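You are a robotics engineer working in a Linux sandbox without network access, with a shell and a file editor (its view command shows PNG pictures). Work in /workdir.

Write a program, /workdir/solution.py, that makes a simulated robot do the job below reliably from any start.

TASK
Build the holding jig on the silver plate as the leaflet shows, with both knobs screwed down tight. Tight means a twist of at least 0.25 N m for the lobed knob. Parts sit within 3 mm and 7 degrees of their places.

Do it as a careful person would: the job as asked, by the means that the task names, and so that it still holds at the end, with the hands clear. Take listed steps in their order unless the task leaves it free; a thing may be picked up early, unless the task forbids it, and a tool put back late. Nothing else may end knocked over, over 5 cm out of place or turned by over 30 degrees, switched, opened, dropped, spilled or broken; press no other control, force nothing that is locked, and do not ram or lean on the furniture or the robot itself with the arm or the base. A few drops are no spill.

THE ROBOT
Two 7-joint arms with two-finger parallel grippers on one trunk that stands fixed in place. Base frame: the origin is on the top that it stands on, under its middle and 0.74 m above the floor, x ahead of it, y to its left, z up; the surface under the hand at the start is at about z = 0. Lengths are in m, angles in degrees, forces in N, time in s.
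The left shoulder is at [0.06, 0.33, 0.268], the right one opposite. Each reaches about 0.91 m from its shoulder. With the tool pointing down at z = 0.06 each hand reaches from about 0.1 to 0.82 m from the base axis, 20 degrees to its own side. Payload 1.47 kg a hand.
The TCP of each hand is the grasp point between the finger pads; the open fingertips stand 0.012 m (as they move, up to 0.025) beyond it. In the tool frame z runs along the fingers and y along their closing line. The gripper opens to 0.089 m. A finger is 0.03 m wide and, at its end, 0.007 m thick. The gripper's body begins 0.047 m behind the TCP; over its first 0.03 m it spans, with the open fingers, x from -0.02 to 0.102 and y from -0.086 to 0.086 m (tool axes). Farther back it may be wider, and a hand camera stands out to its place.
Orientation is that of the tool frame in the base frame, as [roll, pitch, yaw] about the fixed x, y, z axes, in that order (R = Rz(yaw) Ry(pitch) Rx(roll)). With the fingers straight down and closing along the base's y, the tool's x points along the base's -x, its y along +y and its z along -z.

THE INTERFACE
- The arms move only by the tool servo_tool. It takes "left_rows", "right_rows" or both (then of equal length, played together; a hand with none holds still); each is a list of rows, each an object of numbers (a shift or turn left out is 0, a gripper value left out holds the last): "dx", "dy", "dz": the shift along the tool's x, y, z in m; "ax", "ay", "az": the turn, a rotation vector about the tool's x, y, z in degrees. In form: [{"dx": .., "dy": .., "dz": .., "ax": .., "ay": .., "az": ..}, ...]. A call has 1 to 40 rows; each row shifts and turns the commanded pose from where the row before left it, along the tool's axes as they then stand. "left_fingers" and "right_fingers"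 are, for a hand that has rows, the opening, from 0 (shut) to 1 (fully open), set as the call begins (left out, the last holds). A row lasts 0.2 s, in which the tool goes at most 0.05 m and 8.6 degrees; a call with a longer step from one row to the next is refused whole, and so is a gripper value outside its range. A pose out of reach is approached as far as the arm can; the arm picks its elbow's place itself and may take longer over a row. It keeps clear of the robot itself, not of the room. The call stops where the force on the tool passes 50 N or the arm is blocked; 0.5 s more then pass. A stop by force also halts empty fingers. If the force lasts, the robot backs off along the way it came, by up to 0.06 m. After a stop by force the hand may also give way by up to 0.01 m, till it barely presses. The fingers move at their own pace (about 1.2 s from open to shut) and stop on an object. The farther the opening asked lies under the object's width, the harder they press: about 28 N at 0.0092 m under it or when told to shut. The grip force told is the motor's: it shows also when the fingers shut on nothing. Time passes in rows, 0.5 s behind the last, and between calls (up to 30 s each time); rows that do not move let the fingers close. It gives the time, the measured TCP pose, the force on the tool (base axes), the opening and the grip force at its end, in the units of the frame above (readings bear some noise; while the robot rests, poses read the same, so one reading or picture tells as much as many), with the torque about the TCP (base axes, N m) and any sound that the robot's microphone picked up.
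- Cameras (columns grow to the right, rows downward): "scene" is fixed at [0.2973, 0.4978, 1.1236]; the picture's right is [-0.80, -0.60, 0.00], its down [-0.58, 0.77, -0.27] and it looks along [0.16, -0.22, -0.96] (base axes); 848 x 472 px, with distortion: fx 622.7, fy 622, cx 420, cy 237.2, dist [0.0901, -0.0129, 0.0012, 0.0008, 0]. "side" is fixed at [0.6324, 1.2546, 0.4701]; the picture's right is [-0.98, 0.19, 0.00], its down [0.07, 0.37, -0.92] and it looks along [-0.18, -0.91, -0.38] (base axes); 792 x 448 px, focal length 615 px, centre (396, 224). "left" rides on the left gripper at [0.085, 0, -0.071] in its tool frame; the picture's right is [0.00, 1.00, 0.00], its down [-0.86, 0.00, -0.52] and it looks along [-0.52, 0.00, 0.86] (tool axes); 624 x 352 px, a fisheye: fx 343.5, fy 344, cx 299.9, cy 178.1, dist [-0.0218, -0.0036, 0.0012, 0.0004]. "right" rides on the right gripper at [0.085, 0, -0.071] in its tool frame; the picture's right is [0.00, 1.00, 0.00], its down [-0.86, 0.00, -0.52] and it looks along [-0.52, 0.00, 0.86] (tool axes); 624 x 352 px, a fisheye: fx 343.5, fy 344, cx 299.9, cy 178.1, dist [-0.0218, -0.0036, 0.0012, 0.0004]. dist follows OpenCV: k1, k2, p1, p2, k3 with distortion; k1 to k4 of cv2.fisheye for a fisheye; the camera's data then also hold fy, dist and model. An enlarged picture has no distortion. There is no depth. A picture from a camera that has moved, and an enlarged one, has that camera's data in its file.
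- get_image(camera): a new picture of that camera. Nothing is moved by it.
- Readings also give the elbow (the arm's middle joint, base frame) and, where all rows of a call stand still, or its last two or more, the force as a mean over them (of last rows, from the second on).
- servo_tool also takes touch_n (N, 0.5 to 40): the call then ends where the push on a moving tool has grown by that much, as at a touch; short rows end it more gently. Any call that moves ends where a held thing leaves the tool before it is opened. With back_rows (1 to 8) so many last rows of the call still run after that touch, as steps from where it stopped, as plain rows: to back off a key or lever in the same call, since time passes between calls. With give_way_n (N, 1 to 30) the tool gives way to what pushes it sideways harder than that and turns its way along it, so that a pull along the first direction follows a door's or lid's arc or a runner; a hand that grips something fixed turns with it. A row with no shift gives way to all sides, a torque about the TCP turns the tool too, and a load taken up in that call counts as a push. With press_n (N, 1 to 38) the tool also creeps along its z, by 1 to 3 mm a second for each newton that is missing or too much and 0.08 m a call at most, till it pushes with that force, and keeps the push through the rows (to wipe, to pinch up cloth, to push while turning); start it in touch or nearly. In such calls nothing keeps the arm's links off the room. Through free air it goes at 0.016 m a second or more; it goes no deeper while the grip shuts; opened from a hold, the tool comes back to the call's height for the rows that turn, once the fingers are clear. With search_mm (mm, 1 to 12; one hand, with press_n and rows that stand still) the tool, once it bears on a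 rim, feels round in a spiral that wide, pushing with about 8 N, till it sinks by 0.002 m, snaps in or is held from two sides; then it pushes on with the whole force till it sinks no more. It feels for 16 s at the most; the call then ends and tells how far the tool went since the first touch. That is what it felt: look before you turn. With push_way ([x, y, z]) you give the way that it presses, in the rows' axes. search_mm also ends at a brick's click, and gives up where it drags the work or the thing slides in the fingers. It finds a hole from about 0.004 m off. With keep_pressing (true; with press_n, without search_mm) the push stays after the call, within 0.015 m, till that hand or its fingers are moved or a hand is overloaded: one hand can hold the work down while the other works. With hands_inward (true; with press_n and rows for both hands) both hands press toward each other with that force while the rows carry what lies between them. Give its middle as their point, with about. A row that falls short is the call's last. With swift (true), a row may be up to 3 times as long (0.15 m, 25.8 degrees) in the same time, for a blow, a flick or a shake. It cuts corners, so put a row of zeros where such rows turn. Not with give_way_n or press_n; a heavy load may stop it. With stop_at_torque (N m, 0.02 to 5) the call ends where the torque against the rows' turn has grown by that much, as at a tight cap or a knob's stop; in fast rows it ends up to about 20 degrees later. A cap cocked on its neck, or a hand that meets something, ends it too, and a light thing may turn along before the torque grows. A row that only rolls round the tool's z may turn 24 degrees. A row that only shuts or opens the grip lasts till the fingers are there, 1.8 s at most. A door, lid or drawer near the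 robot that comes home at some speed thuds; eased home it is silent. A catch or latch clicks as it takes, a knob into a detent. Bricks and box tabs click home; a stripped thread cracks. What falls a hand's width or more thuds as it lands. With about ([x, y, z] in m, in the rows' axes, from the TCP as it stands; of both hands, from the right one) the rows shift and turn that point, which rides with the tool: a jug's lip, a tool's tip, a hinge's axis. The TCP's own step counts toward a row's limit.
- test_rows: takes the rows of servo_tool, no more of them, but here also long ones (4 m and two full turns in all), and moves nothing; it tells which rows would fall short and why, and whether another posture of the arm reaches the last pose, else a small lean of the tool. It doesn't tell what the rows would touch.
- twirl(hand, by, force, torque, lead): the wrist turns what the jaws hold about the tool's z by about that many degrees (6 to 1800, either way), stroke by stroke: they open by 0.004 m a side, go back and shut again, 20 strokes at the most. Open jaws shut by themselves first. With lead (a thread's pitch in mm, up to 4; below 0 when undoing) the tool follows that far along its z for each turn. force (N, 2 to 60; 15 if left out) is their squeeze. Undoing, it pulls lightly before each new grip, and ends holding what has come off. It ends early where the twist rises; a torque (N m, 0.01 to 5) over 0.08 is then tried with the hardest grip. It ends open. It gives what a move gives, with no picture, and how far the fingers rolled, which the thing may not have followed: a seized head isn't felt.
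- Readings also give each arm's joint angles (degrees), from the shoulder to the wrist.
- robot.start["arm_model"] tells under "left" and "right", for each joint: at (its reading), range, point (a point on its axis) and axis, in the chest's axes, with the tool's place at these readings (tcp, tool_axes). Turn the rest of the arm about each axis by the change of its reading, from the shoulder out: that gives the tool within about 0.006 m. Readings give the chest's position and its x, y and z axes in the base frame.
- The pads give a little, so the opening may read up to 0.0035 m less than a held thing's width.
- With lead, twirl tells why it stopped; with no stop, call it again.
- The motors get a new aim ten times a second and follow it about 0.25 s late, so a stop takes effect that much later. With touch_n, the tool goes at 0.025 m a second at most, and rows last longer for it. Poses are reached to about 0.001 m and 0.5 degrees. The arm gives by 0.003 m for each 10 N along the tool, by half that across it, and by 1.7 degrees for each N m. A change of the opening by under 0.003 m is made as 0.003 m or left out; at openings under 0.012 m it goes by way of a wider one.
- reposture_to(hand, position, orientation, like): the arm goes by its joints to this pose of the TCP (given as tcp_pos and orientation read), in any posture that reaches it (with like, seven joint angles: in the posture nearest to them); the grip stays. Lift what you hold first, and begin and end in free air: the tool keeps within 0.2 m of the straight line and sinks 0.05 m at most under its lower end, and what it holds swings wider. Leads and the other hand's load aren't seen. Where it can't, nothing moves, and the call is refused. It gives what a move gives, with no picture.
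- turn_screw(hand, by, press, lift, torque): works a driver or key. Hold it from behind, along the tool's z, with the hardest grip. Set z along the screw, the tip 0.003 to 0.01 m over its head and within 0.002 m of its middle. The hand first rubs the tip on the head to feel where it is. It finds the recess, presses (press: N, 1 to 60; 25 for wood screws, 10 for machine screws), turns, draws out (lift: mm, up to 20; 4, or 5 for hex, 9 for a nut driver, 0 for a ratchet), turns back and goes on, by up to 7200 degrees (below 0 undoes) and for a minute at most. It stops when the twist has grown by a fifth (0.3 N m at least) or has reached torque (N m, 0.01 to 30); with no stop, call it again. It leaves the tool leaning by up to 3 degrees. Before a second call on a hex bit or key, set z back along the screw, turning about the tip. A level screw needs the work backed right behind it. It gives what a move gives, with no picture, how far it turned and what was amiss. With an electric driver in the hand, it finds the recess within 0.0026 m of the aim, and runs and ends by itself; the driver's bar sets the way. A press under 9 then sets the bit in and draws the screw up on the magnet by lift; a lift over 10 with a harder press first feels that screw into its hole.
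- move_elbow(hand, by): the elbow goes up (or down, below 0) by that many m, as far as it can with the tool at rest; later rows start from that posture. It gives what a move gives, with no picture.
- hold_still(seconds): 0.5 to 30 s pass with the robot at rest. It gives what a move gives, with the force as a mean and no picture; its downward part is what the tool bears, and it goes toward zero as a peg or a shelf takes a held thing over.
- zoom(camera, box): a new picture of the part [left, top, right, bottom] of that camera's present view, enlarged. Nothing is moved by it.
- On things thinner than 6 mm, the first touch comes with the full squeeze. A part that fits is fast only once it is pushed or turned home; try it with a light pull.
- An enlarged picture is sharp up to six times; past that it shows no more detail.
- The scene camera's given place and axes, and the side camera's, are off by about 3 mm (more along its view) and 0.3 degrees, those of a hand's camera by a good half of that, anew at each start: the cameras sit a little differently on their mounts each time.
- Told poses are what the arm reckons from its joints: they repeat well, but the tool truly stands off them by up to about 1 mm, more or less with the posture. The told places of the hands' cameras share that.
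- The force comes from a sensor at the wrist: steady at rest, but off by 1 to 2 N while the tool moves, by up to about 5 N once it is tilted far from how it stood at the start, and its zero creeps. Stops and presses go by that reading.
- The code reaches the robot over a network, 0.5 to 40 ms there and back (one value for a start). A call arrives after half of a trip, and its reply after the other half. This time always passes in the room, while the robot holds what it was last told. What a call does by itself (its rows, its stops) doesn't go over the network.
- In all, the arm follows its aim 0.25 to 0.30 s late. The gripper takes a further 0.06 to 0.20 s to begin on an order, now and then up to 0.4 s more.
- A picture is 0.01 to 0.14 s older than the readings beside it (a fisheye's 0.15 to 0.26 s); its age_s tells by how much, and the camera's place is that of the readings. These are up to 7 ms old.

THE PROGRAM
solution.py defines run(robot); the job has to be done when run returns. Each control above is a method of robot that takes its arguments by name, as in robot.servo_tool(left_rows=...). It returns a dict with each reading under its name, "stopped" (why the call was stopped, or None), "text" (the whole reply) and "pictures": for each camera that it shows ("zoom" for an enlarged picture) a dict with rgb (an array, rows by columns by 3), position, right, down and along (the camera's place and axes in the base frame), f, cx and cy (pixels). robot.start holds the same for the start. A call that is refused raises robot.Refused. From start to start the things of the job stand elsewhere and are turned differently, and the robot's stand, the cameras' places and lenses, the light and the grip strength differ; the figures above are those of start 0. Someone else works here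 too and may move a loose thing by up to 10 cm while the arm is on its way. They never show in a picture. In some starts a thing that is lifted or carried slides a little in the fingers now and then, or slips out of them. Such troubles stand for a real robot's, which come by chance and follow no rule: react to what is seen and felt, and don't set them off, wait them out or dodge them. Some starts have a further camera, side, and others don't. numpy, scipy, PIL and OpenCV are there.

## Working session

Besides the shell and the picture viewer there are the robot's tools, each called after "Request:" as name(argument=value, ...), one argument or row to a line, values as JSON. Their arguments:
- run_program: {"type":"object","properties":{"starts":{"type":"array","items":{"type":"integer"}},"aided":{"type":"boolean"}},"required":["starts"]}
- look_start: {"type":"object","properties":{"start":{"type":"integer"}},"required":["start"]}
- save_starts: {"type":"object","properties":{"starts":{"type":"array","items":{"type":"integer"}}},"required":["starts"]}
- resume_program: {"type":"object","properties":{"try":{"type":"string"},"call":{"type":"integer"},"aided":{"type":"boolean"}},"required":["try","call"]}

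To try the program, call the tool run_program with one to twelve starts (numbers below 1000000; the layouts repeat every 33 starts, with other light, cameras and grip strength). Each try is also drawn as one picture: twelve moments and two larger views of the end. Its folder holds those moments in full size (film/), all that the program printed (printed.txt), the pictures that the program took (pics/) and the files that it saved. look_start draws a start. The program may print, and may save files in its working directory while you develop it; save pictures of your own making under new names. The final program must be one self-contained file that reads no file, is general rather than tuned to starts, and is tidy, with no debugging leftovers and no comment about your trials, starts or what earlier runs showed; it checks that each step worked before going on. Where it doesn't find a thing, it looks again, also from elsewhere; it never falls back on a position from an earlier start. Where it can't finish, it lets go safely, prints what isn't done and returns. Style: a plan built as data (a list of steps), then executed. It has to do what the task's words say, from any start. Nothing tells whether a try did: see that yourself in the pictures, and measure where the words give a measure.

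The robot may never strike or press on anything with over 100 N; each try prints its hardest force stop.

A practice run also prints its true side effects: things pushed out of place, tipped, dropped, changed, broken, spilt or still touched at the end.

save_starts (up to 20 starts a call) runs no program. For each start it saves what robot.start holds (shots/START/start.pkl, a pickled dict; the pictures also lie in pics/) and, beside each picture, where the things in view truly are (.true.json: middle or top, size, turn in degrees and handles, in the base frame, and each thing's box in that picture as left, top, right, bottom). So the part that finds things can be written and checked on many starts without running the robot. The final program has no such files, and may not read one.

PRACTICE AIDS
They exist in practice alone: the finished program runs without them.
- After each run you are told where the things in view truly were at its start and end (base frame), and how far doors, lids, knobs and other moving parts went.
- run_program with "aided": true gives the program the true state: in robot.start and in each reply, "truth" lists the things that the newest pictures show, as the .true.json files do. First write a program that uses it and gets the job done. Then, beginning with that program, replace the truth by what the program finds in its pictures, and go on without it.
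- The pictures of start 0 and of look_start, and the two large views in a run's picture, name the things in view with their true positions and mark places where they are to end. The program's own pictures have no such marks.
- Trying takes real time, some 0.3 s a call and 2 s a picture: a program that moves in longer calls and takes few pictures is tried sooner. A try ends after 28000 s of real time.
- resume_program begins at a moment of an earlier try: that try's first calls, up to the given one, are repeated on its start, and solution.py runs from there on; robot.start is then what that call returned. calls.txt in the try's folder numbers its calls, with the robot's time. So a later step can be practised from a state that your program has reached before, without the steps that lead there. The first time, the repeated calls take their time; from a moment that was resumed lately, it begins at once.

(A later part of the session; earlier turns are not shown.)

```bash
cd /workdir && cat src/e_planning.py; cat dimfit.py; cat truth.py
```

```text
# ---------------------------------------------------------------------------------------------
# What the left arm can reach without touching anything
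# ---------------------------------------------------------------------------------------------

SHOULDER = np.array([0.06, 0.33, 0.268])
UPPER_ARM = np.array([52.5, 0, 293])
FOREARM = np.array([-77.5, 0, 342.5])
WRIST = np.array([-76, 0, 246.8])
TOOL_DOWN = turn("y", 180)
MAX_LEAN = 62

# For the seven joints and the span from shoulder to wrist: limit, easy range, limit.
POSTURE_LIMITS = np.array([
    (-170, -150, 150, 170), (-100, -80, 90, 105), (-2, -1, 1, 2), (0, 10, 160, 173),
    (-115, -55, 55, 115), (14, 35, 135, 160), (-152, -100, 100, 152), (0, 0.1, 0.59, 0.641)])


def tool_pose(joints):
    q = joints
    return (shift(*SHOULDER) @ turn("z", -q[0]) @ turn("y", q[1]) @ turn("z", -q[2]) @ at(*UPPER_ARM)
            @ turn("y", q[3]) @ at(*FOREARM) @ turn("z", -q[4]) @ turn("y", q[5]) @ at(*WRIST)
            @ turn("z", 180 - q[6]))


def postures(poses):
    """Joint angles for many tool poses with the elbow straight up, and where the wrist then is."""
    def dot(a, b):
        return np.sum(a * b, axis=1)

    upper, fore = np.linalg.norm(UPPER_ARM) * MM, np.linalg.norm(FOREARM) * MM
    along = poses[:, :3, 2]
    flange = poses[:, :3, 3] - WRIST[2] * MM * along - SHOULDER
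    outward = flange * (1, 1, 0)
    outward = unit(outward - along * dot(outward, along)[:, None])
    for _ in range(10):
        wrist = flange + WRIST[0] * MM * outward
        span = np.linalg.norm(wrist, axis=1)
        bearing = np.arctan2(wrist[:, 1], wrist[:, 0])
        rise = np.arctan2(np.hypot(wrist[:, 0], wrist[:, 1]), wrist[:, 2])
        near, far = (np.arccos(np.clip((a * a + span ** 2 - b * b) / (2 * a * span), -1, 1))
                     for a, b in ((upper, fore), (fore, upper)))
        lift = rise - near - np.arctan2(UPPER_ARM[0], UPPER_ARM[2])
        slope = rise + far - np.arctan2(FOREARM[0], FOREARM[2])
        forearm = np.c_[np.sin(slope) * np.cos(bearing), np.sin(slope) * np.sin(bearing), np.cos(slope)]
        hinge = unit(np.cross(forearm, along))
        outward = unit(outward - np.cross(hinge, along))
    across = np.c_[-np.sin(bearing), np.cos(bearing), 0 * bearing]
    twist = np.arctan2(dot(np.cross(across, hinge), forearm), dot(across, hinge))
    roll = np.arctan2(dot(np.cross(poses[:, :3, 1], hinge), along), -dot(hinge, poses[:, :3, 1]))
    bend = np.arccos(np.clip(dot(forearm, along), -1, 1))
    return np.degrees(np.c_[-bearing, lift, 0 * lift, slope - lift, -twist, bend, -roll]), SHOULDER + wrist


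def strain(joints, wrists):
    """How near postures come to the arm's limits; infinite beyond them."""
    values = np.c_[joints, np.linalg.norm(wrists - SHOULDER, axis=1)]
    lowest, low, high, highest = POSTURE_LIMITS.T
    excess = np.maximum(np.maximum((values - high) / (highest - high), (values - low) / (lowest - low)), 0)
    return np.where(excess.max(1) < 1, 3 * np.sum(excess ** 2, axis=1), np.inf)


def shifted(poses, offsets):
    poses = poses.copy()
    poses[..., :3, 3] += offsets
    return poses


def carry_all(poses, points):
    poses = poses.astype(np.float32)
    return (poses[:, :3, :3] @ points.T.astype(np.float32) + poses[:, :3, 3:]).transpose(0, 2, 1)


FINE, COARSE = Grid(1 * MM), Grid(4 * MM)


@lru_cache(maxsize=200)
def footprint(solid, pose_entries):
    """The cells of the fine grid around a solid, and the height of its top over each."""
    pose = np.reshape(pose_entries, (4, 4))
    cells = FINE.cells(carry(pose, solid.corners))
    low, high = np.clip([cells.min(0), cells.max(0) + 1], 0, FINE.shape[::-1]).astype(int)
    x, y = (FINE.origin[i] + (np.arange(low[i], high[i]) + 0.5) * FINE.cell for i in (0, 1))
    top, bottom = np.full((len(y), len(x)), 1.0), np.full((len(y), len(x)), -1.0)
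    for a, b, c, d in solid.planes @ inverse(pose):
        height = -(a * x + b * y[:, None] + d) / (c if abs(c) > 1e-6 else 1e-6)
        if c > -1e-6:
            top = np.minimum(top, height)
        else:
            bottom = np.maximum(bottom, height)
    return np.s_[low[1]:high[1], low[0]:high[0]], np.where(top > bottom, top, 0).astype(np.float32)


class Terrain:
    """The height of whatever stands highest over each place of the bench."""

    def __init__(self, things, base=0.0):
        self.heights = np.full(FINE.shape, base, np.float32)
        self.widened = {}
        for thing in things:
            for solid in thing.model.solids:
                cells, top = footprint(solid, tuple(thing.pose.flat))
                self.heights[cells] = np.maximum(self.heights[cells], top)

    def floor(self, points, radius):
        """The greatest height within a radius (millimetres) of each point."""
        grid = FINE if radius < 6 else COARSE
        if radius not in self.widened:
            heights = self.heights
            if grid is COARSE:
                heights = cv2.dilate(heights, np.ones((4, 4)))[2::4, 2::4]
            self.widened[radius] = cv2.dilate(heights, disc(radius * MM / grid.cell)).ravel()
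        return self.widened[radius][grid.index(points)]

    def headroom(self, poses, points, radius):
        """For each pose, the least height of the points above the terrain."""
        room = np.empty(len(poses))
        for i in range(0, len(poses), 300):
            places = carry_all(poses[i:i + 300], points)
            room[i:i + 300] = (places[..., 2] - self.floor(places, radius)).min(1)
        return room

    def effort(self, poses):
        """The strain of tool poses; infinite also where the wrist would touch something."""
        joints, wrists = postures(poses)
        return np.where(wrists[:, 2] - self.floor(wrists, 70) > 0.075, strain(joints, wrists), np.inf)


HOVER = 60 * MM
FINGER_PLAY = 5


@dataclass
class Grasps:
    """Ways to hold a part: tool poses in its frame, with finger openings (millimetres) and costs."""
    poses: np.ndarray
    widths: np.ndarray
    openings: np.ndarray
    costs: np.ndarray


@cache
def grasps_of(part):
    found = []
    skin = np.vstack([solid.skin(1.5 * MM) for solid in part.model.solids])
    for grip, pitch in product(part.grips, range(0, 360, 10)):
        frame = grip @ TOOL_DOWN @ turn("y", pitch)
        sides = carry(inverse(frame), part.model.solids[0].corners)[:, 1]
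        frame = frame @ shift(y=(sides.max() + sides.min()) / 2)
        width = np.ptp(sides) / MM
        points = carry(inverse(frame), skin) / MM
        weight = carry(inverse(frame), part.centre_of_mass) / MM
        outside = np.abs(points[:, 1]) - width / 2
        face, proud = points[np.abs(outside) < 0.4][:, ::2], points[outside > 0.8][:, ::2]
        opening = width + 2 * max(outside.max(), 0) + 2 * FINGER_PLAY
        for aside in (0, -7, 7, -14, 14):
            x = weight[0] + aside
            strip = face[np.abs(face[:, 0] - x) < 12]
            for bite in (5, 7, 9, 11.5, 15, 19, 24, 30) if len(strip) > 0.2 * len(face) else ():
                tip = strip[:, 1].min() + bite
                held = strip[strip[:, 1] < tip]
                if (tip > strip[:, 1].max() + 7 or points[:, 2].min() < tip - 58
                        or np.any((np.abs(proud[:, 0] - x) < 18) & (proud[:, 1] < tip + 2.5))):
                    break
                lever = np.linalg.norm(held.mean(0) - weight[::2])
                cost = (30 / bite + lever / 15 + abs(held[:, 0].mean() - x) / 8 + abs(aside) / 20
                        + 1.5 * (1 - len(held) / len(face)))
                found.append((frame @ at(x, 0, tip - fingertip(width)), round(width), round(opening), cost))
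    return Grasps(*map(np.array, zip(*found)))


def way_out(tools, axis):
    """The direction nearest to an axis in which open fingers can leave what lies between them."""
    closing = tools[..., :3, 1]
    return unit(axis - closing * (closing @ axis)[..., None])


def rate_grasps(part, poses, terrain, axis=UP, rise=HOVER, wanted=True):
    """The cost of each of a part's grasps (columns) when the part has each of the poses (rows)."""
    grasps = grasps_of(part)
    tools = np.array(poses)[:, None] @ grasps.poses
    lean = np.degrees(np.arccos(np.clip(-tools[..., 2, 2], -1, 1)))
    usable = wanted & (lean < MAX_LEAN) & (np.abs(tools[..., :3, 1] @ axis) < 0.5)
    costs = np.full(usable.shape, np.inf)
    for width, opening in set(zip(grasps.widths, grasps.openings)):
        chosen = usable & (grasps.widths == width) & (grasps.openings == opening)
        tool, points = tools[chosen], hand_points(int(width), int(opening))
        way = way_out(tool, axis)
        cost = (lean[chosen] / 32) ** 2 + 8 * np.abs(tool[:, :3, 1] @ axis) ** 2
        cost += np.maximum(terrain.effort(tool), terrain.effort(shifted(tool, rise * way)))
        checks = [(points[::8], 0, 2, np.inf), (points, 0, 2, np.inf), (points, 0, 4, 1.5),
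                  (points[::2], 0, 8, 0.6), (points[::2], 0.02, 4, 2.0), (points[::2], 0.045, 8, 2.0)]
        for sample_points, height, radius, price in checks:
            left = np.flatnonzero(np.isfinite(cost))
            room = terrain.headroom(shifted(tool[left], height * way[left]), sample_points, radius)
            cost[left[room < 2 * MM]] += price
        costs[chosen] = cost
    return costs


def route(start, roll, goal, terrain, points):
    """Tool poses from one pose to another, by the joints and no higher than the terrain asks."""
    first, last = postures(np.array([start, goal]))[0]
    first[6] += 360 * round((roll - first[6]) / 360)
    count = int(np.abs((last - first) * (1.4, 1.4, 1, 1.4, 1, 1, 0.6)).max() / 1.5) + 2
    path = np.array([start, *map(tool_pose, np.linspace(first, last, count + 2)[1:-1]), goal])
    for _ in range(2):
        heights = path[:, 2, 3] + np.maximum(0.018 - terrain.headroom(path, points, 20), 0)
        heights = maximum_filter1d(heights, 3)
        heights = np.minimum(np.maximum.accumulate(heights), np.maximum.accumulate(heights[::-1])[::-1])
        path[:, 2, 3] = heights
        wrists = postures(path)[1] - SHOULDER
        excess = np.maximum(np.linalg.norm(wrists, axis=1) - POSTURE_LIMITS[7, 3], 0)
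        path = shifted(path, -1.1 * excess[:, None] * unit(wrists * (1, 1, 0)))
    return [*path, goal]


def viewpoints(target, distance, slants):
    """Tool poses whose camera looks at a point, from all sides, at these angles to the vertical."""
    eye = np.array([shift(*target) @ heading @ turn("y", -slant) @ TOOL_DOWN @ turn("z", 90)
                    @ shift(z=-distance) for heading in ROUND for slant in slants])
    return eye @ inverse(HAND_CAMERA)
# dev: fit model dimensions to calibration shots
import pickle,sys,time
import glob
exec(compile(''.join(open(f).read() for f in sorted(glob.glob('src/*.py'))),'all.py','exec'));open('all.py','w').write(''.join(open(f).read() for f in sorted(glob.glob('src/*.py'))))
np.set_printoptions(suppress=True,linewidth=170)
def tip(gap): return 0.012+np.sqrt(.055**2-(.035465-(.0888-gap)/2)**2)-.042
def fing(gap): return fingers(round(gap*1e3))
def yaw(T): return np.degrees(np.arctan2(T[1,0],T[0,0]))
def toolpose(s):
    T=shift(*s['tcp']);T[:3,:3]=s['R'];return T
def draw(view,things,up=2,box=None,gamma=0.6,screens=(),colour=(0,0,255)):
    im=(255*(view.picture['rgb'][...,::-1]/255.)**gamma).astype(np.uint8)
    if box is None:
        P=np.vstack([view.project(carry(t.pose,t.model.corners)) for t in things]);c=(P.min(0)+P.max(0))/2;h=(P.max(0)-P.min(0)).max()/2*1.15
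        box=(c[0]-h,c[1]-h,c[0]+h,c[1]+h)
    size=up if up>20 else int((box[2]-box[0])*up);k=size/(box[2]-box[0])
    M=np.array([[k,0,(0.5-box[0])*k-0.5],[0,k,(0.5-box[1])*k-0.5]])
    im=cv2.warpAffine(im,M,(size,int((box[3]-box[1])*k)),flags=cv2.INTER_CUBIC)
    for t in things:
        e=visible_edges(t.model,t.pose,view,[o for o in things if o is not t]+list(screens))
        for p,o,w in zip((e.pixels-box[:2])*k-0.5,e.outline,e.weights):
            cv2.circle(im,(int(p[0]*16),int(p[1]*16)),14,colour if o else (0,255,0),-1,cv2.LINE_AA,4)
    return im
def sheet(ims,cols,out):
    h=max(i.shape[0] for i in ims);w=max(i.shape[1] for i in ims)
    M=np.zeros(((len(ims)+cols-1)//cols*h,cols*w,3),np.uint8)
    for k,i in enumerate(ims): M[k//cols*h:k//cols*h+i.shape[0],k%cols*w:k%cols*w+i.shape[1]]=i
    cv2.imwrite(out,M)
def P6(x): return nudge(np.eye(4),np.zeros(3),np.r_[np.asarray(x[:3])*MM,np.radians(x[3:])])
def bundle(build,D,free,obs,nuis,reaches=(1.5,1,.7,.5,.4),verbose=True,dprior=2.0):
    """obs: list of (view, posefn(x)->pose of model relative to the view's given camera); nuis: sigma vector"""
    D=dict(D);D0=dict(D);x=np.zeros(len(nuis));nuis=np.array(nuis,float)
    for reach in reaches:
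        M=build(D);meas=[]
        for v,fn in obs:
            e=visible_edges(M,fn(x),v);off,cl=find_edges(v,e,reach*MM)
            meas.append((M.seg[0][e.index],e.pixels+off[:,None]*e.normals,e.weights*cl,v.pixels_per_metre(e.points.mean(0))*MM if len(off) else 1))
        def res(M,x):
            out=[]
            for (v,fn),(k,pix,w,dens) in zip(obs,meas):
                T=fn(x);a=carry(T,M.seg[1][k]);b=carry(T,M.seg[2][k])
                if v.picture.get('model')=='fisheye':
                    ts=np.linspace(0,1,21);c=v.project(a[:,None]+ts[None,:,None]*(b-a)[:,None]);j=np.linalg.norm((c[:,1:]+c[:,:-1])/2-pix[:,None],axis=2).argmin(1);r=np.arange(len(j));a,b=c[r,j],c[r,j+1]
                else: a,b=v.project(a),v.project(b)
                t=unit(b-a);out.append(((pix-a)[:,0]*t[:,1]-(pix-a)[:,1]*t[:,0])/dens)
            return np.concatenate(out)
        w=np.concatenate([m[2] for m in meas]);r0=res(M,x);J=[]
        for k in free: J.append((res(build({**D,k:D[k]+.02}),x)-r0)/.02)
        for i in range(len(x)):
            y=x.copy();y[i]+=.01;J.append((res(M,y)-r0)/.01)
        J=np.array(J).T;pr=np.r_[np.full(len(free),dprior),nuis]**-2.;cur=np.r_[[D[k]-D0[k] for k in free],x];st=np.zeros(len(cur))
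        for it in range(8):
            W=w/(1+((r0+J@st)/(.35*reach))**2)**2/.3**2
            H=J.T*W@J+np.diag(pr);st=np.linalg.solve(H,-J.T*W@r0-pr*cur)
        for k,s in zip(free,st):D[k]+=s
        x=x+st[len(free):]
    sd=np.sqrt(np.diag(np.linalg.inv(H)))
    if verbose: print(' '.join(f'{k}={D[k]:.2f}({s:.2f})' for k,s in zip(free,sd)),'rms %.3f'%np.sqrt(np.sum(W*(r0+J@st)**2)/W.sum()))
    return D,x
def seen_by(v,X): 
    "motion of the world that stands for camera error X (in camera axes)"
    return v.pose@inverse(X)@inverse(v.pose)
import json,glob,pickle,numpy as np
def things(i):
    out=[]
    for f in sorted(glob.glob(f'shots/{i}/pics/*.true.json')):
        for t in json.load(open(f))['things']:
            if not any(o['name']==t['name'] and o['centre']==t['centre'] for o in out): out.append(t)
    return out
if __name__=='__main__':
  for i in range(20):
    s=pickle.load(open(f'shots/{i}/start.pkl','rb'))
    T=things(i)
    print('---',i,s['left_tcp_pos'],s['right_tcp_pos'],s['chest position'],list(s['pictures']), s['arm_model']['left']['point'][0],s['arm_model']['right']['point'][0])
    print('   ',' | '.join(f"{t['name'][:7]} {t['centre']} y{t['yaw']:.0f} t{t['tilt']}" for t in T if t['name'] in('jig plate','riser block','probe holder','load cell','stop post')))
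    names=set(t['name'] for t in T)
  print(names)
```

```bash
cd /workdir && cat devlib.py; cat solution.py | head -120; ls runs; cat runs/007_start1/printed.txt | head -30; python truth.py | head -42; cat plate_cal2.py
```

```text
import numpy as np, cv2, pickle, time
from scipy.spatial.transform import Rotation as Rot
def rpy(o): return Rot.from_euler('xyz',o,degrees=True).as_matrix()
def rz(a): return Rot.from_euler('z',a,degrees=True).as_matrix()
def ry(a): return Rot.from_euler('y',a,degrees=True).as_matrix()
def rx(a): return Rot.from_euler('x',a,degrees=True).as_matrix()
DOWN=np.diag([-1.,1,-1])
def down(yaw,lean=0):
    # yaw: heading in which the hand camera looks; lean>0: fingers point toward the heading
    return rz(yaw)@ry(-lean)@DOWN
class Hand:
    def __init__(s,robot,side):
        s.r=robot;s.side=side;s.last=robot.start
    def pose(s):
        return np.array(s.last[s.side+'_tcp_pos']),rpy(s.last[s.side+'_orientation'])
    def rows(s,p,R,step=0.04,turn=7.5,fr=None):
        p0,R0=fr or s.pose()
        rv=Rot.from_matrix(R0.T@R).as_rotvec()
        n=max(1,int(np.ceil(max(np.linalg.norm(p-p0)/step,np.degrees(np.linalg.norm(rv))/turn))))
        out=[];Rc=R0
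        for i in range(n):
            d=Rc.T@(np.array(p)-p0)/n;a=np.degrees(rv)/n
            out.append(dict(dx=d[0],dy=d[1],dz=d[2],ax=a[0],ay=a[1],az=a[2]))
            Rc=Rc@Rot.from_rotvec(rv/n).as_matrix()
        return [{k:float(v) for k,v in r.items()} for r in out]
    def servo(s,rows,fingers=None,**kw):
        kw[s.side+'_rows']=rows
        if fingers is not None: kw[s.side+'_fingers']=fingers
        s.last=s.r.servo_tool(**kw)
        if s.last['stopped']: print('STOP',s.last['stopped'][:70])
        return s.last
    def go(s,p,R=None,fingers=None,step=0.04,**kw):
        p=np.array(p,float)
        if R is None: R=s.pose()[1]
        rows=s.rows(p,R,step)
        for i in range(0,len(rows),40):
            s.servo(rows[i:i+40],fingers,**kw)
        q,Q=s.pose()
        pass
        return s.last
    def grip(s,o,n=7):
        s.servo([{}]*n,o); return s.last
def project(cam,P):
    P=np.atleast_2d(P)-cam['position']
    x=P@cam['right'];y=P@cam['down'];z=P@cam['along']
    m=cam.get('model');fy=cam.get('fy',cam['f'])
    if m=='fisheye':
        r=np.hypot(x,y)+1e-12;t=np.arctan2(r,z);k=cam['dist']
        td=t*(1+k[0]*t**2+k[1]*t**4+k[2]*t**6+k[3]*t**8);u=x/r*td;v=y/r*td
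    else:
        u=x/z;v=y/z
        if m=='radial':
            k1,k2,p1,p2,k3=cam['dist'];r2=u*u+v*v;g=1+k1*r2+k2*r2**2+k3*r2**3
            u,v=u*g+2*p1*u*v+p2*(r2+2*u*u),v*g+p1*(r2+2*v*v)+2*p2*u*v
    return np.c_[cam['cx']+cam['f']*u,cam['cy']+fy*v]
def zoom_at(robot,name,cam,P,half):
    c=project(cam,P)[0];h,w=cam['rgb'].shape[:2]
    hw=half;hh=half*h/w
    x=np.clip(c[0],hw,w-hw);y=np.clip(c[1],hh,h-hh)
    return robot.zoom(camera=name,box=[int(x-hw),int(y-hh),int(x+hw),int(y+hh)])['pictures']['zoom']
UP=np.hypot(.293,.0525);FO=np.hypot(.3425,.0775);AU=np.arctan2(.0525,.293);AF=np.arctan2(.0775,.3425)
def ik(p,R,side='left'):
    S=np.array([.06,.33 if side=='left' else -.33,.268]);sg=-1 if side=='left' else 1
    z=R[:,2];P=p-0.2468*z
    u=np.r_[(P-S)[:2],0];u-=z*(u@z);u/=np.linalg.norm(u)
    for i in range(20):
        W=P-0.076*u-S
        d=np.linalg.norm(W);reach=d;d=min(d,UP+FO-1e-6)
        az=np.arctan2(W[1],W[0]);rho=np.hypot(W[0],W[1])
        tw=np.arctan2(rho,W[2])
        a=np.arccos(np.clip((UP**2+d*d-FO**2)/(2*UP*d),-1,1));b=np.arccos(np.clip((FO**2+d*d-UP**2)/(2*FO*d),-1,1))
        q2=tw-a-AU;t=tw+b+AF;q4=t-q2
        f=np.array([np.sin(t)*np.cos(az),np.sin(t)*np.sin(az),np.cos(t)])
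        a6=np.cross(f,z);a6/=np.linalg.norm(a6)
        un=-np.cross(a6,z)
        u=u+un;u/=np.linalg.norm(u)
    n=np.array([-np.sin(az),np.cos(az),0])
    q5=np.arctan2(np.cross(n,a6)@f,n@a6);q6=np.arccos(f@z)
    q7=np.arctan2(np.cross(a6,-R[:,1])@z,a6@-R[:,1])
    return np.degrees([sg*az,q2,0,q4,sg*q5,q6,sg*q7]),reach
def fk(q,side='left'):
    sg=-1 if side=='left' else 1
    R=np.eye(3);p=np.array([.06,.33 if side=='left' else -.33,.268])
    R=rz(sg*q[0])@ry(q[1])@rz(sg*q[2]);p=p+R@[.0525,0,.293];R=R@ry(q[3])
    p=p+R@[-.0775,0,.3425];R=R@rz(sg*q[4])@ry(q[5]);p=p+R@[-.076,0,.2468]
    return p,R@rz(sg*q[6])@np.diag([-1,-1,1.])
CAM=np.array([0.085,0,-0.071]);ALONG=np.array([-0.517,0,0.856])
def repo(H,p,R):
    q,reach=ik(np.array(p,float),R,H.side)
    o=Rot.from_matrix(R).as_euler('xyz',degrees=True)
    t0=time.time();t=H.last['t']
    H.last=H.r.reposture_to(hand=H.side,position=[float(x) for x in p],orientation=[float(x) for x in o],like=[float(x) for x in q])
    a,A=H.pose()
    if H.last['stopped']: print('repo',q.round(0),round(reach,3),H.last[H.side+'_joint angles'],'err',((a-p)*1e3).round(1),np.degrees(Rot.from_matrix(R.T@A).magnitude()).round(2),'dt',round(H.last['t']-t,1),round(time.time()-t0,1),H.last['stopped'])
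def viewpose(P,heading,dist,lean=0):
    R=down(heading,lean);return np.array(P)-R@(CAM+ALONG*dist),R
def shot(H,P,half=None,name=None):
    cam=dict(H.r.start['pictures'][H.side]);s=H.r.start
    R0=rpy(s[H.side+'_orientation']);p0=np.array(s[H.side+'_tcp_pos']);p,R=H.pose()
    for k in('right','down','along'):cam[k]=R@R0.T@cam[k]
    cam['position']=p+R@R0.T@(cam['position']-p0)
    z=H.r.get_image(camera=H.side)['pictures'][H.side] if half is None else zoom_at(H.r,H.side,cam,P,half)
    z=dict(z);z['tcp']=p;z['R']=R;z['name']=name;z['q']=H.last[H.side+'_joint angles'];z['gap']=H.last[H.side+'_finger_gap']
    SHOTS.append(z);return z
SHOTS=[]
import numpy as np, cv2, pickle, time
from scipy.spatial.transform import Rotation as Rot
def rpy(o): return Rot.from_euler('xyz',o,degrees=True).as_matrix()
def rz(a): return Rot.from_euler('z',a,degrees=True).as_matrix()
def ry(a): return Rot.from_euler('y',a,degrees=True).as_matrix()
def rx(a): return Rot.from_euler('x',a,degrees=True).as_matrix()
DOWN=np.diag([-1.,1,-1])
def down(yaw,lean=0):
    # yaw: heading in which the hand camera looks; lean>0: fingers point toward the heading
    return rz(yaw)@ry(-lean)@DOWN
class Hand:
    def __init__(s,robot,side):
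        s.r=robot;s.side=side;s.last=robot.start
    def pose(s):
        return np.array(s.last[s.side+'_tcp_pos']),rpy(s.last[s.side+'_orientation'])
    def rows(s,p,R,step=0.04,turn=7.5,fr=None):
        p0,R0=fr or s.pose()
        rv=Rot.from_matrix(R0.T@R).as_rotvec()
        n=max(1,int(np.ceil(max(np.linalg.norm(p-p0)/step,np.degrees(np.linalg.norm(rv))/turn))))
        out=[];Rc=R0
        for i in range(n):
            d=Rc.T@(np.array(p)-p0)/n;a=np.degrees(rv)/n
            out.append(dict(dx=d[0],dy=d[1],dz=d[2],ax=a[0],ay=a[1],az=a[2]))
            Rc=Rc@Rot.from_rotvec(rv/n).as_matrix()
        return [{k:float(v) for k,v in r.items()} for r in out]
    def servo(s,rows,fingers=None,**kw):
        kw[s.side+'_rows']=rows
        if fingers is not None: kw[s.side+'_fingers']=fingers
        s.last=s.r.servo_tool(**kw)
        if s.last['stopped']: print('STOP',s.last['stopped'][:70])
        return s.last
    def go(s,p,R=None,fingers=None,step=0.04,**kw):
        p=np.array(p,float)
        if R is None: R=s.pose()[1]
        rows=s.rows(p,R,step)
        for i in range(0,len(rows),40):
            s.servo(rows[i:i+40],fingers,**kw)
        q,Q=s.pose()
        pass
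        return s.last
    def grip(s,o,n=7):
        s.servo([{}]*n,o); return s.last
def project(cam,P):
    P=np.atleast_2d(P)-cam['position']
    x=P@cam['right'];y=P@cam['down'];z=P@cam['along']
    m=cam.get('model');fy=cam.get('fy',cam['f'])
    if m=='fisheye':
        r=np.hypot(x,y)+1e-12;t=np.arctan2(r,z);k=cam['dist']
        td=t*(1+k[0]*t**2+k[1]*t**4+k[2]*t**6+k[3]*t**8);u=x/r*td;v=y/r*td
    else:
        u=x/z;v=y/z
        if m=='radial':
            k1,k2,p1,p2,k3=cam['dist'];r2=u*u+v*v;g=1+k1*r2+k2*r2**2+k3*r2**3
            u,v=u*g+2*p1*u*v+p2*(r2+2*u*u),v*g+p1*(r2+2*v*v)+2*p2*u*v
    return np.c_[cam['cx']+cam['f']*u,cam['cy']+fy*v]
def zoom_at(robot,name,cam,P,half):
    c=project(cam,P)[0];h,w=cam['rgb'].shape[:2]
    hw=half;hh=half*h/w
    x=np.clip(c[0],hw,w-hw);y=np.clip(c[1],hh,h-hh)
    return robot.zoom(camera=name,box=[int(x-hw),int(y-hh),int(x+hw),int(y+hh)])['pictures']['zoom']
UP=np.hypot(.293,.0525);FO=np.hypot(.3425,.0775);AU=np.arctan2(.0525,.293);AF=np.arctan2(.0775,.3425)
def ik(p,R,side='left'):
    S=np.array([.06,.33 if side=='left' else -.33,.268]);sg=-1 if side=='left' else 1
    z=R[:,2];P=p-0.2468*z
    u=np.r_[(P-S)[:2],0];u-=z*(u@z);u/=np.linalg.norm(u)
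    for i in range(20):
        W=P-0.076*u-S
        d=np.linalg.norm(W);reach=d;d=min(d,UP+FO-1e-6)
        az=np.arctan2(W[1],W[0]);rho=np.hypot(W[0],W[1])
        tw=np.arctan2(rho,W[2])
        a=np.arccos(np.clip((UP**2+d*d-FO**2)/(2*UP*d),-1,1));b=np.arccos(np.clip((FO**2+d*d-UP**2)/(2*FO*d),-1,1))
        q2=tw-a-AU;t=tw+b+AF;q4=t-q2
        f=np.array([np.sin(t)*np.cos(az),np.sin(t)*np.sin(az),np.cos(t)])
        a6=np.cross(f,z);a6/=np.linalg.norm(a6)
        un=-np.cross(a6,z)
        u=u+un;u/=np.linalg.norm(u)
    n=np.array([-np.sin(az),np.cos(az),0])
    q5=np.arctan2(np.cross(n,a6)@f,n@a6);q6=np.arccos(f@z)
    q7=np.arctan2(np.cross(a6,-R[:,1])@z,a6@-R[:,1])
    return np.degrees([sg*az,q2,0,q4,sg*q5,q6,sg*q7]),reach
def fk(q,side='left'):
    sg=-1 if side=='left' else 1
    R=np.eye(3);p=np.array([.06,.33 if side=='left' else -.33,.268])
    R=rz(sg*q[0])@ry(q[1])@rz(sg*q[2]);p=p+R@[.0525,0,.293];R=R@ry(q[3])
    p=p+R@[-.0775,0,.3425];R=R@rz(sg*q[4])@ry(q[5]);p=p+R@[-.076,0,.2468]
    return p,R@rz(sg*q[6])@np.diag([-1,-1,1.])
CAM=np.array([0.085,0,-0.071]);ALONG=np.array([-0.517,0,0.856])
def repo(H,p,R):
    q,reach=ik(np.array(p,float),R,H.side)
    o=Rot.from_matrix(R).as_euler('xyz',degrees=True)
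    t0=time.time();t=H.last['t']
    H.last=H.r.reposture_to(hand=H.side,position=[float(x) for x in p],orientation=[float(x) for x in o],like=[float(x) for x in q])
    a,A=H.pose()
    if H.last['stopped']: print('repo',q.round(0),round(reach,3),H.last[H.side+'_joint angles'],'err',((a-p)*1e3).round(1),np.degrees(Rot.from_matrix(R.T@A).magnitude()).round(2),'dt',round(H.last['t']-t,1),round(time.time()-t0,1),H.last['stopped'])
def viewpose(P,heading,dist,lean=0):
    R=down(heading,lean);return np.array(P)-R@(CAM+ALONG*dist),R
def shot(H,P,half=None,name=None):
    cam=dict(H.r.start['pictures'][H.side]);s=H.r.start
    R0=rpy(s[H.side+'_orientation']);p0=np.array(s[H.side+'_tcp_pos']);p,R=H.pose()
    for k in('right','down','along'):cam[k]=R@R0.T@cam[k]
    cam['position']=p+R@R0.T@(cam['position']-p0)
    z=H.r.get_image(camera=H.side)['pictures'][H.side] if half is None else zoom_at(H.r,H.side,cam,P,half)
    z=dict(z);z['tcp']=p;z['R']=R;z['name']=name;z['q']=H.last[H.side+'_joint angles'];z['gap']=H.last[H.side+'_finger_gap']
    SHOTS.append(z);return z
SHOTS=[]
def polar(az,r,z): return np.array([.06+r*np.cos(np.radians(az)),.33+r*np.sin(np.radians(az)),z])
def jmove(H,p,R):
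    q0,_=ik(*H.pose());q0[6]=H.last['left_joint angles'][6] if abs(q0[6])>170 else q0[6]
    q1,_=ik(np.array(p),R);rows=[];fr=H.pose()
    n=int(np.abs(q1-q0).max()/5)+2
    for t in np.linspace(0,1,n+1)[1:]:
        P=fk(q0+(q1-q0)*t);rows+=H.rows(P[0],P[1],0.045,8.3,fr);fr=P
    rows+=[{}]
    for i in range(0,len(rows),40): H.servo(rows[i:i+40])
    print(q1.round(0),np.round(H.last['left_joint angles']),round(H.last['t'],1))
def run(robot):
    L=Hand(robot,'left');Rr=Hand(robot,'right')
    Rr.go([0.25,-0.3,0.35])
    jmove(L,polar(95,.38,.35),down(95+180))
    z=dict(robot.get_image(camera='scene')['pictures']['scene']);z['name']='scene';SHOTS.append(z)
002_start0
003_start0
004_start1
004_start14
004_start19
004_start4
005_start12
006_start17
007_start1
007_start13
007_start16
007_start3
007_start5
007_start7
007_start8
[-95. -19.   0. 116.  -0.  83.  -0.] [-49. -25. -36. 115. -14.  85.  14.] 10.1
[-40. -31.   0. 133.   0.  53.  -0.] [-24. -32. -12. 133. -10.  53.   8.] 13.4
[ -0. -31.   0. 133.   0.  53.  -0.] [ -2. -31.   1. 133.   1.  53.  -1.] 16.0
[ 45. -31.   0. 133.   0.  53.  -0.] [ 24. -32.  17. 132.  13.  54. -10.] 19.1
--- 0 [0.4085, 0.4895, 0.323] [0.4622, 0.0272, 0.3088] [-0.0, -0.0002, 0.268] ['scene', 'right', 'left', 'side'] [0.06, 0.33, 0.0] [0.06, -0.33, 0.0]
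    jig pla [0.454, 0.338, 0.06] y-135 t0 | riser b [0.687, 0.341, 0.021] y110 t0 | load ce [0.725, 0.416, 0.016] y-133 t0 | probe h [0.831, 0.449, 0.017] y58 t110 | stop po [0.591, 0.477, 0.047] y-137 t0 | riser b [0.263, -0.071, 0.021] y138 t0 | load ce [0.362, 0.018, 0.016] y-37 t0 | probe h [0.305, -0.063, 0.017] y6 t110 | stop po [0.144, 0.05, 0.047] y-138 t0
--- 1 [0.3495, 0.5368, 0.3388] [0.4614, 0.0323, 0.3195] [-0.0, -0.0001, 0.268] ['scene', 'right', 'left', 'side'] [0.06, 0.33, 0.0] [0.06, -0.33, 0.0]
    jig pla [0.454, 0.338, 0.06] y-135 t0 | riser b [0.8, 0.45, 0.021] y41 t0 | load ce [0.677, 0.554, 0.029] y-135 t0 | probe h [0.695, 0.401, 0.017] y136 t110 | stop po [0.59, 0.467, 0.047] y-135 t0 | riser b [0.349, 0.046, 0.021] y-38 t0 | load ce [0.25, 0.127, 0.029] y-135 t0 | probe h [0.262, -0.025, 0.024] y-179 t53 | stop po [0.163, 0.04, 0.047] y-135 t0
--- 2 [0.3889, 0.4619, 0.3154] [0.4604, 0.0514, 0.2563] [-0.0001, -0.0001, 0.268] ['scene', 'right', 'left', 'side'] [0.06, 0.33, 0.0] [0.06, -0.33, 0.0]
    jig pla [0.454, 0.338, 0.06] y-135 t0 | riser b [0.677, 0.339, 0.021] y67 t0 | load ce [0.742, 0.443, 0.016] y-46 t0 | probe h [0.861, 0.481, 0.017] y90 t110 | stop po [0.59, 0.467, 0.047] y-135 t0 | riser b [0.296, -0.041, 0.021] y122 t0 | load ce [0.25, 0.127, 0.029] y-135 t0 | probe h [0.344, 0.057, 0.023] y-136 t68 | stop po [0.163, 0.04, 0.047] y-135 t0
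--- 3 [0.3852, 0.5123, 0.3342] [0.3897, 0.0362, 0.3178] [-0.0001, 0.0001, 0.268] ['scene', 'right', 'left', 'side'] [0.06, 0.33, 0.0] [0.06, -0.33, 0.0]
    jig pla [0.427, 0.375, 0.06] y136 t0 | riser b [0.676, 0.358, 0.021] y-36 t0 | load ce [0.676, 0.562, 0.029] y-130 t0 | probe h [0.73, 0.446, 0.017] y-123 t110 | stop po [0.597, 0.467, 0.047] y-130 t0 | riser b [0.23, -0.087, 0.021] y-44 t0 | load ce [0.373, 0.022, 0.016] y-97 t0 | probe h [0.312, -0.008, 0.017] y164 t110 | stop po [0.155, 0.039, 0.047] y-131 t0
--- 4 [0.4015, 0.5142, 0.2902] [0.389, 0.0507, 0.2993] [0.0001, -0.0002, 0.268] ['scene', 'right', 'left', 'side'] [0.06, 0.33, 0.0] [0.06, -0.33, 0.0]
    jig pla [0.419, 0.303, 0.06] y-135 t0 | riser b [0.7, 0.354, 0.021] y155 t0 | load ce [0.643, 0.506, 0.029] y-136 t0 | probe h [0.68, 0.451, 0.037] y-136 t0 | stop po [0.555, 0.421, 0.047] y-136 t0 | riser b [0.255, -0.059, 0.021] y55 t0 | load ce [0.214, 0.091, 0.029] y-135 t0 | probe h [0.28, -0.02, 0.024] y-79 t50 | stop po [0.127, 0.004, 0.047] y-135 t0
--- 5 [0.373, 0.5211, 0.299] [0.3844, 0.0747, 0.3443] [0.0, 0.0, 0.2678] ['scene', 'right', 'left', 'side'] [0.06, 0.33, 0.0] [0.06, -0.33, 0.0]
    jig pla [0.433, 0.364, 0.06] y-55 t0 | riser b [0.718, 0.375, 0.021] y-27 t0 | load ce [0.68, 0.577, 0.029] y-128 t0 | probe h [0.755, 0.405, 0.017] y-27 t110 | stop po [0.605, 0.48, 0.047] y-128 t0 | riser b [0.269, -0.031, 0.021] y28 t0 | load ce [0.327, 0.003, 0.016] y145 t0 | probe h [0.403, 0.079, 0.017] y161 t110 | stop po [0.104, 0.069, 0.047] y-145 t0
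--- 6 [0.4004, 0.5004, 0.2799] [0.3886, 0.0419, 0.292] [-0.0001, 0.0, 0.2679] ['scene', 'right', 'left', 'side'] [0.06, 0.33, 0.0] [0.06, -0.33, 0.0]
    jig pla [0.454, 0.338, 0.06] y-135 t0 | riser b [0.764, 0.424, 0.021] y-77 t0 | load ce [0.681, 0.581, 0.029] y-131 t0 | probe h [0.722, 0.529, 0.037] y-131 t0 | stop po [0.6, 0.489, 0.047] y-131 t0 | riser b [0.23, -0.086, 0.021] y-37 t0 | load ce [0.249, 0.123, 0.029] y-134 t0 | probe h [0.398, -0.016, 0.017] y30 t110 | stop po [0.163, 0.035, 0.047] y-134 t0
--- 7 [0.3764, 0.5445, 0.3242] [0.4625, 0.0189, 0.2766] [0.0002, -0.0001, 0.268] ['scene', 'right', 'left', 'side'] [0.06, 0.33, 0.0] [0.06, -0.33, 0.0]
    jig pla [0.489, 0.373, 0.06] y-135 t0 | riser b [0.795, 0.463, 0.021] y12 t0 | load ce [0.711, 0.602, 0.029] y-136 t0 | probe h [0.712, 0.448, 0.024] y-133 t57 | stop po [0.622, 0.517, 0.047] y-136 t0 | riser b [0.341, 0.018, 0.021] y106 t0 | load ce [0.274, -0.045, 0.016] y156 t0 | probe h [0.452, 0.095, 0.017] y110 t110 | stop po [0.135, 0.122, 0.047] y-152 t0
--- 8 [0.4268, 0.5003, 0.327] [0.4622, 0.0271, 0.333] [0.0001, -0.0002, 0.268] ['scene', 'right', 'left', 'side'] [0.06, 0.33, 0.0] [0.06, -0.33, 0.0]
    jig pla [0.419, 0.303, 0.06] y-135 t0 | riser b [0.689, 0.383, 0.021] y32 t0 | load ce [0.629, 0.53, 0.029] y-133 t0 | probe h [0.669, 0.478, 0.037] y-133 t0 | stop po [0.546, 0.44, 0.047] y-133 t0 | riser b [0.324, -0.008, 0.021] y30 t0 | load ce [0.268, -0.036, 0.016] y-64 t0 | probe h [0.252, 0.037, 0.037] y-135 t0 | stop po [0.127, 0.004, 0.047] y-135 t0
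--- 9 [0.3683, 0.4302, 0.3302] [0.4624, 0.0246, 0.2957] [0.0001, 0.0001, 0.2681] ['scene', 'right', 'left', 'side'] [0.06, 0.33, 0.0] [0.06, -0.33, 0.0]
    jig pla [0.454, 0.338, 0.06] y-135 t0 | riser b [0.731, 0.417, 0.021] y-79 t0 | load ce [0.681, 0.373, 0.016] y143 t0 | probe h [0.824, 0.412, 0.017] y47 t110 | stop po [0.605, 0.485, 0.047] y-130 t0 | riser b [0.301, -0.047, 0.021] y59 t0 | load ce [0.364, 0.009, 0.016] y-134 t0 | probe h [0.261, 0.055, 0.037] y-148 t0 | stop po [0.133, 0.051, 0.047] y-148 t0
--- 10 [0.433, 0.4475, 0.2921] [0.5203, 0.0266, 0.2861] [0.0, -0.0002, 0.2681] ['scene', 'right', 'left', 'side'] [0.06, 0.33, 0.0] [0.06, -0.33, 0.0]
    jig pla [0.454, 0.338, 0.06] y-135 t0 | riser b [0.714, 0.385, 0.021] y59 t0 | load ce [0.762, 0.414, 0.016] y33 t0 | probe h [0.706, 0.485, 0.037] y-136 t0 | stop po [0.581, 0.454, 0.047] y-136 t0 | riser b [0.307, -0.037, 0.021] y143 t0 | load ce [0.364, 0.032, 0.016] y105 t0 | probe h [0.27, 0.07, 0.037] y-130 t0 | stop po [0.149, 0.027, 0.047] y-130 t0
--- 11 [0.3858, 0.5039, 0.2984] [0.496, 0.0293, 0.301] [-0.0001, -0.0, 0.2678] ['scene', 'right', 'left', 'side'] [0.06, 0.33, 0.0] [0.06, -0.33, 0.0]
    jig pla [0.454, 0.338, 0.06] y-135 t0 | riser b [0.713, 0.405, 0.021] y-125 t0 | load ce [0.662, 0.566, 0.029] y-128 t0 | probe h [0.806, 0.431, 0.017] y34 t110 | stop po [0.585, 0.47, 0.047] y-128 t0 | riser b [0.257, -0.052, 0.021] y103 t0 | load ce [0.25, 0.127, 0.029] y-135 t0 | probe h [0.345, 0.06, 0.024] y-147 t60 | stop po [0.163, 0.04, 0.047] y-135 t0
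--- 12 [0.4454, 0.4601, 0.2621] [0.3892, 0.0413, 0.327] [0.0, 0.0, 0.268] ['scene', 'right', 'left', 'side'] [0.06, 0.33, 0.0] [0.06, -0.33, 0.0]
    jig pla [0.454, 0.338, 0.06] y-135 t0 | riser b [0.692, 0.384, 0.021] y-9 t0 | load ce [0.666, 0.567, 0.029] y-137 t0 | probe h [0.834, 0.421, 0.017] y33 t110 | stop po [0.576, 0.483, 0.047] y-137 t0 | riser b [0.34, 0.018, 0.021] y-49 t0 | load ce [0.305, -0.023, 0.016] y-160 t0 | probe h [0.277, 0.093, 0.037] y-129 t0 | stop po [0.156, 0.048, 0.047] y-129 t0
--- 13 [0.4443, 0.4729, 0.2731] [0.4623, 0.0191, 0.3363] [-0.0, 0.0001, 0.268] ['scene', 'right', 'left', 'side'] [0.06, 0.33, 0.0] [0.06, -0.33, 0.0]
    jig pla [0.501, 0.33, 0.06] y140 t0 | riser b [0.678, 0.452, 0.032] y-127 t0 | load ce [0.794, 0.439, 0.016] y-19 t0 | probe h [0.732, 0.521, 0.037] y-127 t0 | stop po [0.613, 0.472, 0.047] y-127 t0 | riser b [0.235, -0.069, 0.021] y-136 t0 | load ce [0.234, 0.142, 0.029] y-138 t0 | probe h [0.379, -0.017, 0.017] y4 t110 | stop po [0.143, 0.059, 0.047] y-138 t0
--- 14 [0.4114, 0.4953, 0.3105] [0.4625, 0.0164, 0.2797] [0.0, 0.0, 0.2679] ['scene', 'right', 'left', 'side'] [0.06, 0.33, 0.0] [0.06, -0.33, 0.0]
    jig pla [0.454, 0.338, 0.06] y-135 t0 | riser b [0.712, 0.373, 0.021] y-127 t0 | load ce [0.685, 0.543, 0.029] y-139 t0 | probe h [0.719, 0.486, 0.037] y-139 t0 | stop po [0.592, 0.462, 0.047] y-139 t0 | riser b [0.197, -0.005, 0.032] y-136 t0 | load ce [0.337, 0.033, 0.016] y37 t0 | probe h [0.319, -0.062, 0.017] y103 t110 | stop po [0.136, 0.026, 0.047] y-136 t0
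--- 15 [0.3835, 0.5132, 0.3072] [0.4586, 0.0641, 0.2648] [0.0002, -0.0001, 0.2681] ['scene', 'right', 'left', 'side'] [0.06, 0.33, 0.0] [0.06, -0.33, 0.0]
    jig pla [0.454, 0.338, 0.06] y-135 t0 | riser b [0.759, 0.409, 0.021] y-136 t0 | load ce [0.665, 0.35, 0.016] y-26 t0 | probe h [0.704, 0.497, 0.037] y-139 t0 | stop po [0.577, 0.473, 0.047] y-139 t0 | riser b [0.32, -0.024, 0.021] y149 t0 | load ce [0.356, 0.052, 0.016] y40 t0 | probe h [0.271, -0.024, 0.017] y165 t110 | stop po [0.145, 0.03, 0.047] y-133 t0
--- 16 [0.3827, 0.4748, 0.3255] [0.3842, 0.0731, 0.3051] [0.0001, 0.0001, 0.268] ['scene', 'right', 'left', 'side'] [0.06, 0.33, 0.0] [0.06, -0.33, 0.0]
    jig pla [0.454, 0.338, 0.06] y-135 t0 | riser b [0.802, 0.46, 0.021] y32 t0 | load ce [0.68, 0.571, 0.029] y-138 t0 | probe h [0.634, 0.348, 0.017] y-59 t110 | stop po [0.588, 0.489, 0.047] y-138 t0 | riser b [0.274, -0.059, 0.021] y-109 t0 | load ce [0.358, 0.01, 0.016] y-120 t0 | probe h [0.258, 0.084, 0.037] y-142 t0 | stop po [0.13, 0.066, 0.047] y-142 t0
--- 17 [0.3485, 0.5373, 0.3341] [0.3888, 0.0491, 0.3112] [-0.0, -0.0, 0.268] ['scene', 'right', 'left', 'side'] [0.06, 0.33, 0.0] [0.06, -0.33, 0.0]
    jig pla [0.454, 0.338, 0.06] y-135 t0 | riser b [0.644, 0.437, 0.032] y-135 t0 | load ce [0.717, 0.406, 0.016] y-4 t0 | probe h [0.837, 0.428, 0.017] y29 t110 | stop po [0.582, 0.465, 0.047] y-135 t0 | riser b [0.269, -0.07, 0.021] y-114 t0 | load ce [0.289, -0.009, 0.016] y-27 t0 | probe h [0.267, 0.078, 0.037] y-133 t0 | stop po [0.144, 0.041, 0.047] y-133 t0
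--- 18 [0.3436, 0.5172, 0.3463] [0.4559, 0.0814, 0.2464] [0.0001, -0.0, 0.2682] ['scene', 'right', 'left', 'side'] [0.06, 0.33, 0.0] [0.06, -0.33, 0.0]
    jig pla [0.454, 0.338, 0.06] y-135 t0 | riser b [0.668, 0.455, 0.032] y-132 t0 | load ce [0.764, 0.431, 0.016] y64 t0 | probe h [0.761, 0.478, 0.017] y-88 t110 | stop po [0.605, 0.481, 0.047] y-132 t0 | riser b [0.364, 0.047, 0.021] y-125 t0 | load ce [0.253, -0.074, 0.016] y116 t0 | probe h [0.297, -0.043, 0.017] y-58 t110 | stop po [0.163, 0.04, 0.047] y-135 t0
--- 19 [0.4463, 0.474, 0.2899] [0.3871, 0.0598, 0.3227] [-0.0001, -0.0001, 0.2679] ['scene', 'right', 'left', 'side'] [0.06, 0.33, 0.0] [0.06, -0.33, 0.0]
    jig pla [0.454, 0.338, 0.06] y-135 t0 | riser b [0.766, 0.412, 0.021] y122 t0 | load ce [0.699, 0.379, 0.016] y178 t0 | probe h [0.804, 0.533, 0.017] y-169 t110 | stop po [0.585, 0.487, 0.047] y-135 t0 | riser b [0.195, 0.008, 0.032] y-138 t0 | load ce [0.251, -0.063, 0.016] y72 t0 | probe h [0.384, -0.003, 0.017] y77 t110 | stop po [0.135, 0.041, 0.047] y-138 t0
{'riser block', 'load cell', 'stop post', 'probe holder', 'rest pad', 'jig plate', 'clamp tower', 'brass washer', 'clamp arm', 'touch probe'}
exec(open('plate_cal.py').read().split("if __name__")[0])
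from truth import things
obs=[];nuis=[];idx={}
for k,f,sl in[(1,'004_start1',slice(0,7)),(4,'004_start4',slice(0,7)),(14,'004_start14',slice(0,7)),(19,'004_start19',slice(0,7)),(17,'006_start17',slice(12,20))]:
    S=pickle.load(open(f'runs/{f}/shots.pkl','rb'))[sl];t=[t for t in things(k) if t['name']=='jig plate'][0]
    T0=shift(*t['centre'][:2])@turn('z',t['yaw']);a=len(nuis);nuis+=[2,2,2,.2,.2,.2, 2,2,.3,.02,.02,1];idx[k]=[a]
    for s in S:
        v=View(s,screens=[Thing(fing(s['gap']),toolpose(s))]);b=len(nuis);nuis+=[.4,.4,.4,.08,.08,.08];idx[k].append(b)
        obs.append((v,lambda x,v=v,a=a,b=b,T0=T0:seen_by(v,P6(x[a:a+6]+x[b:b+6]))@T0@P6(x[a+6:a+12])))
def plate1(d):
    M=plate(d);return M
D,x=bundle(plate1,D,list(D),obs,nuis,reaches=(2.5,1.5,1,.7,.5))
for k,I in idx.items():
    print(k,'cam',x[I[0]:I[0]+6].round(2),'plate',x[I[0]+6:I[0]+12].round(2),'per view sd',np.std([x[b:b+6] for b in I[1:]],0).round(2))
M=plate(D)
sheet([draw(v,[Thing(M,fn(x))],1,(0,0,624,624),1) for v,fn in [obs[i] for i in(0,3,9,28,31,32)]],3,'v/a.png')
```

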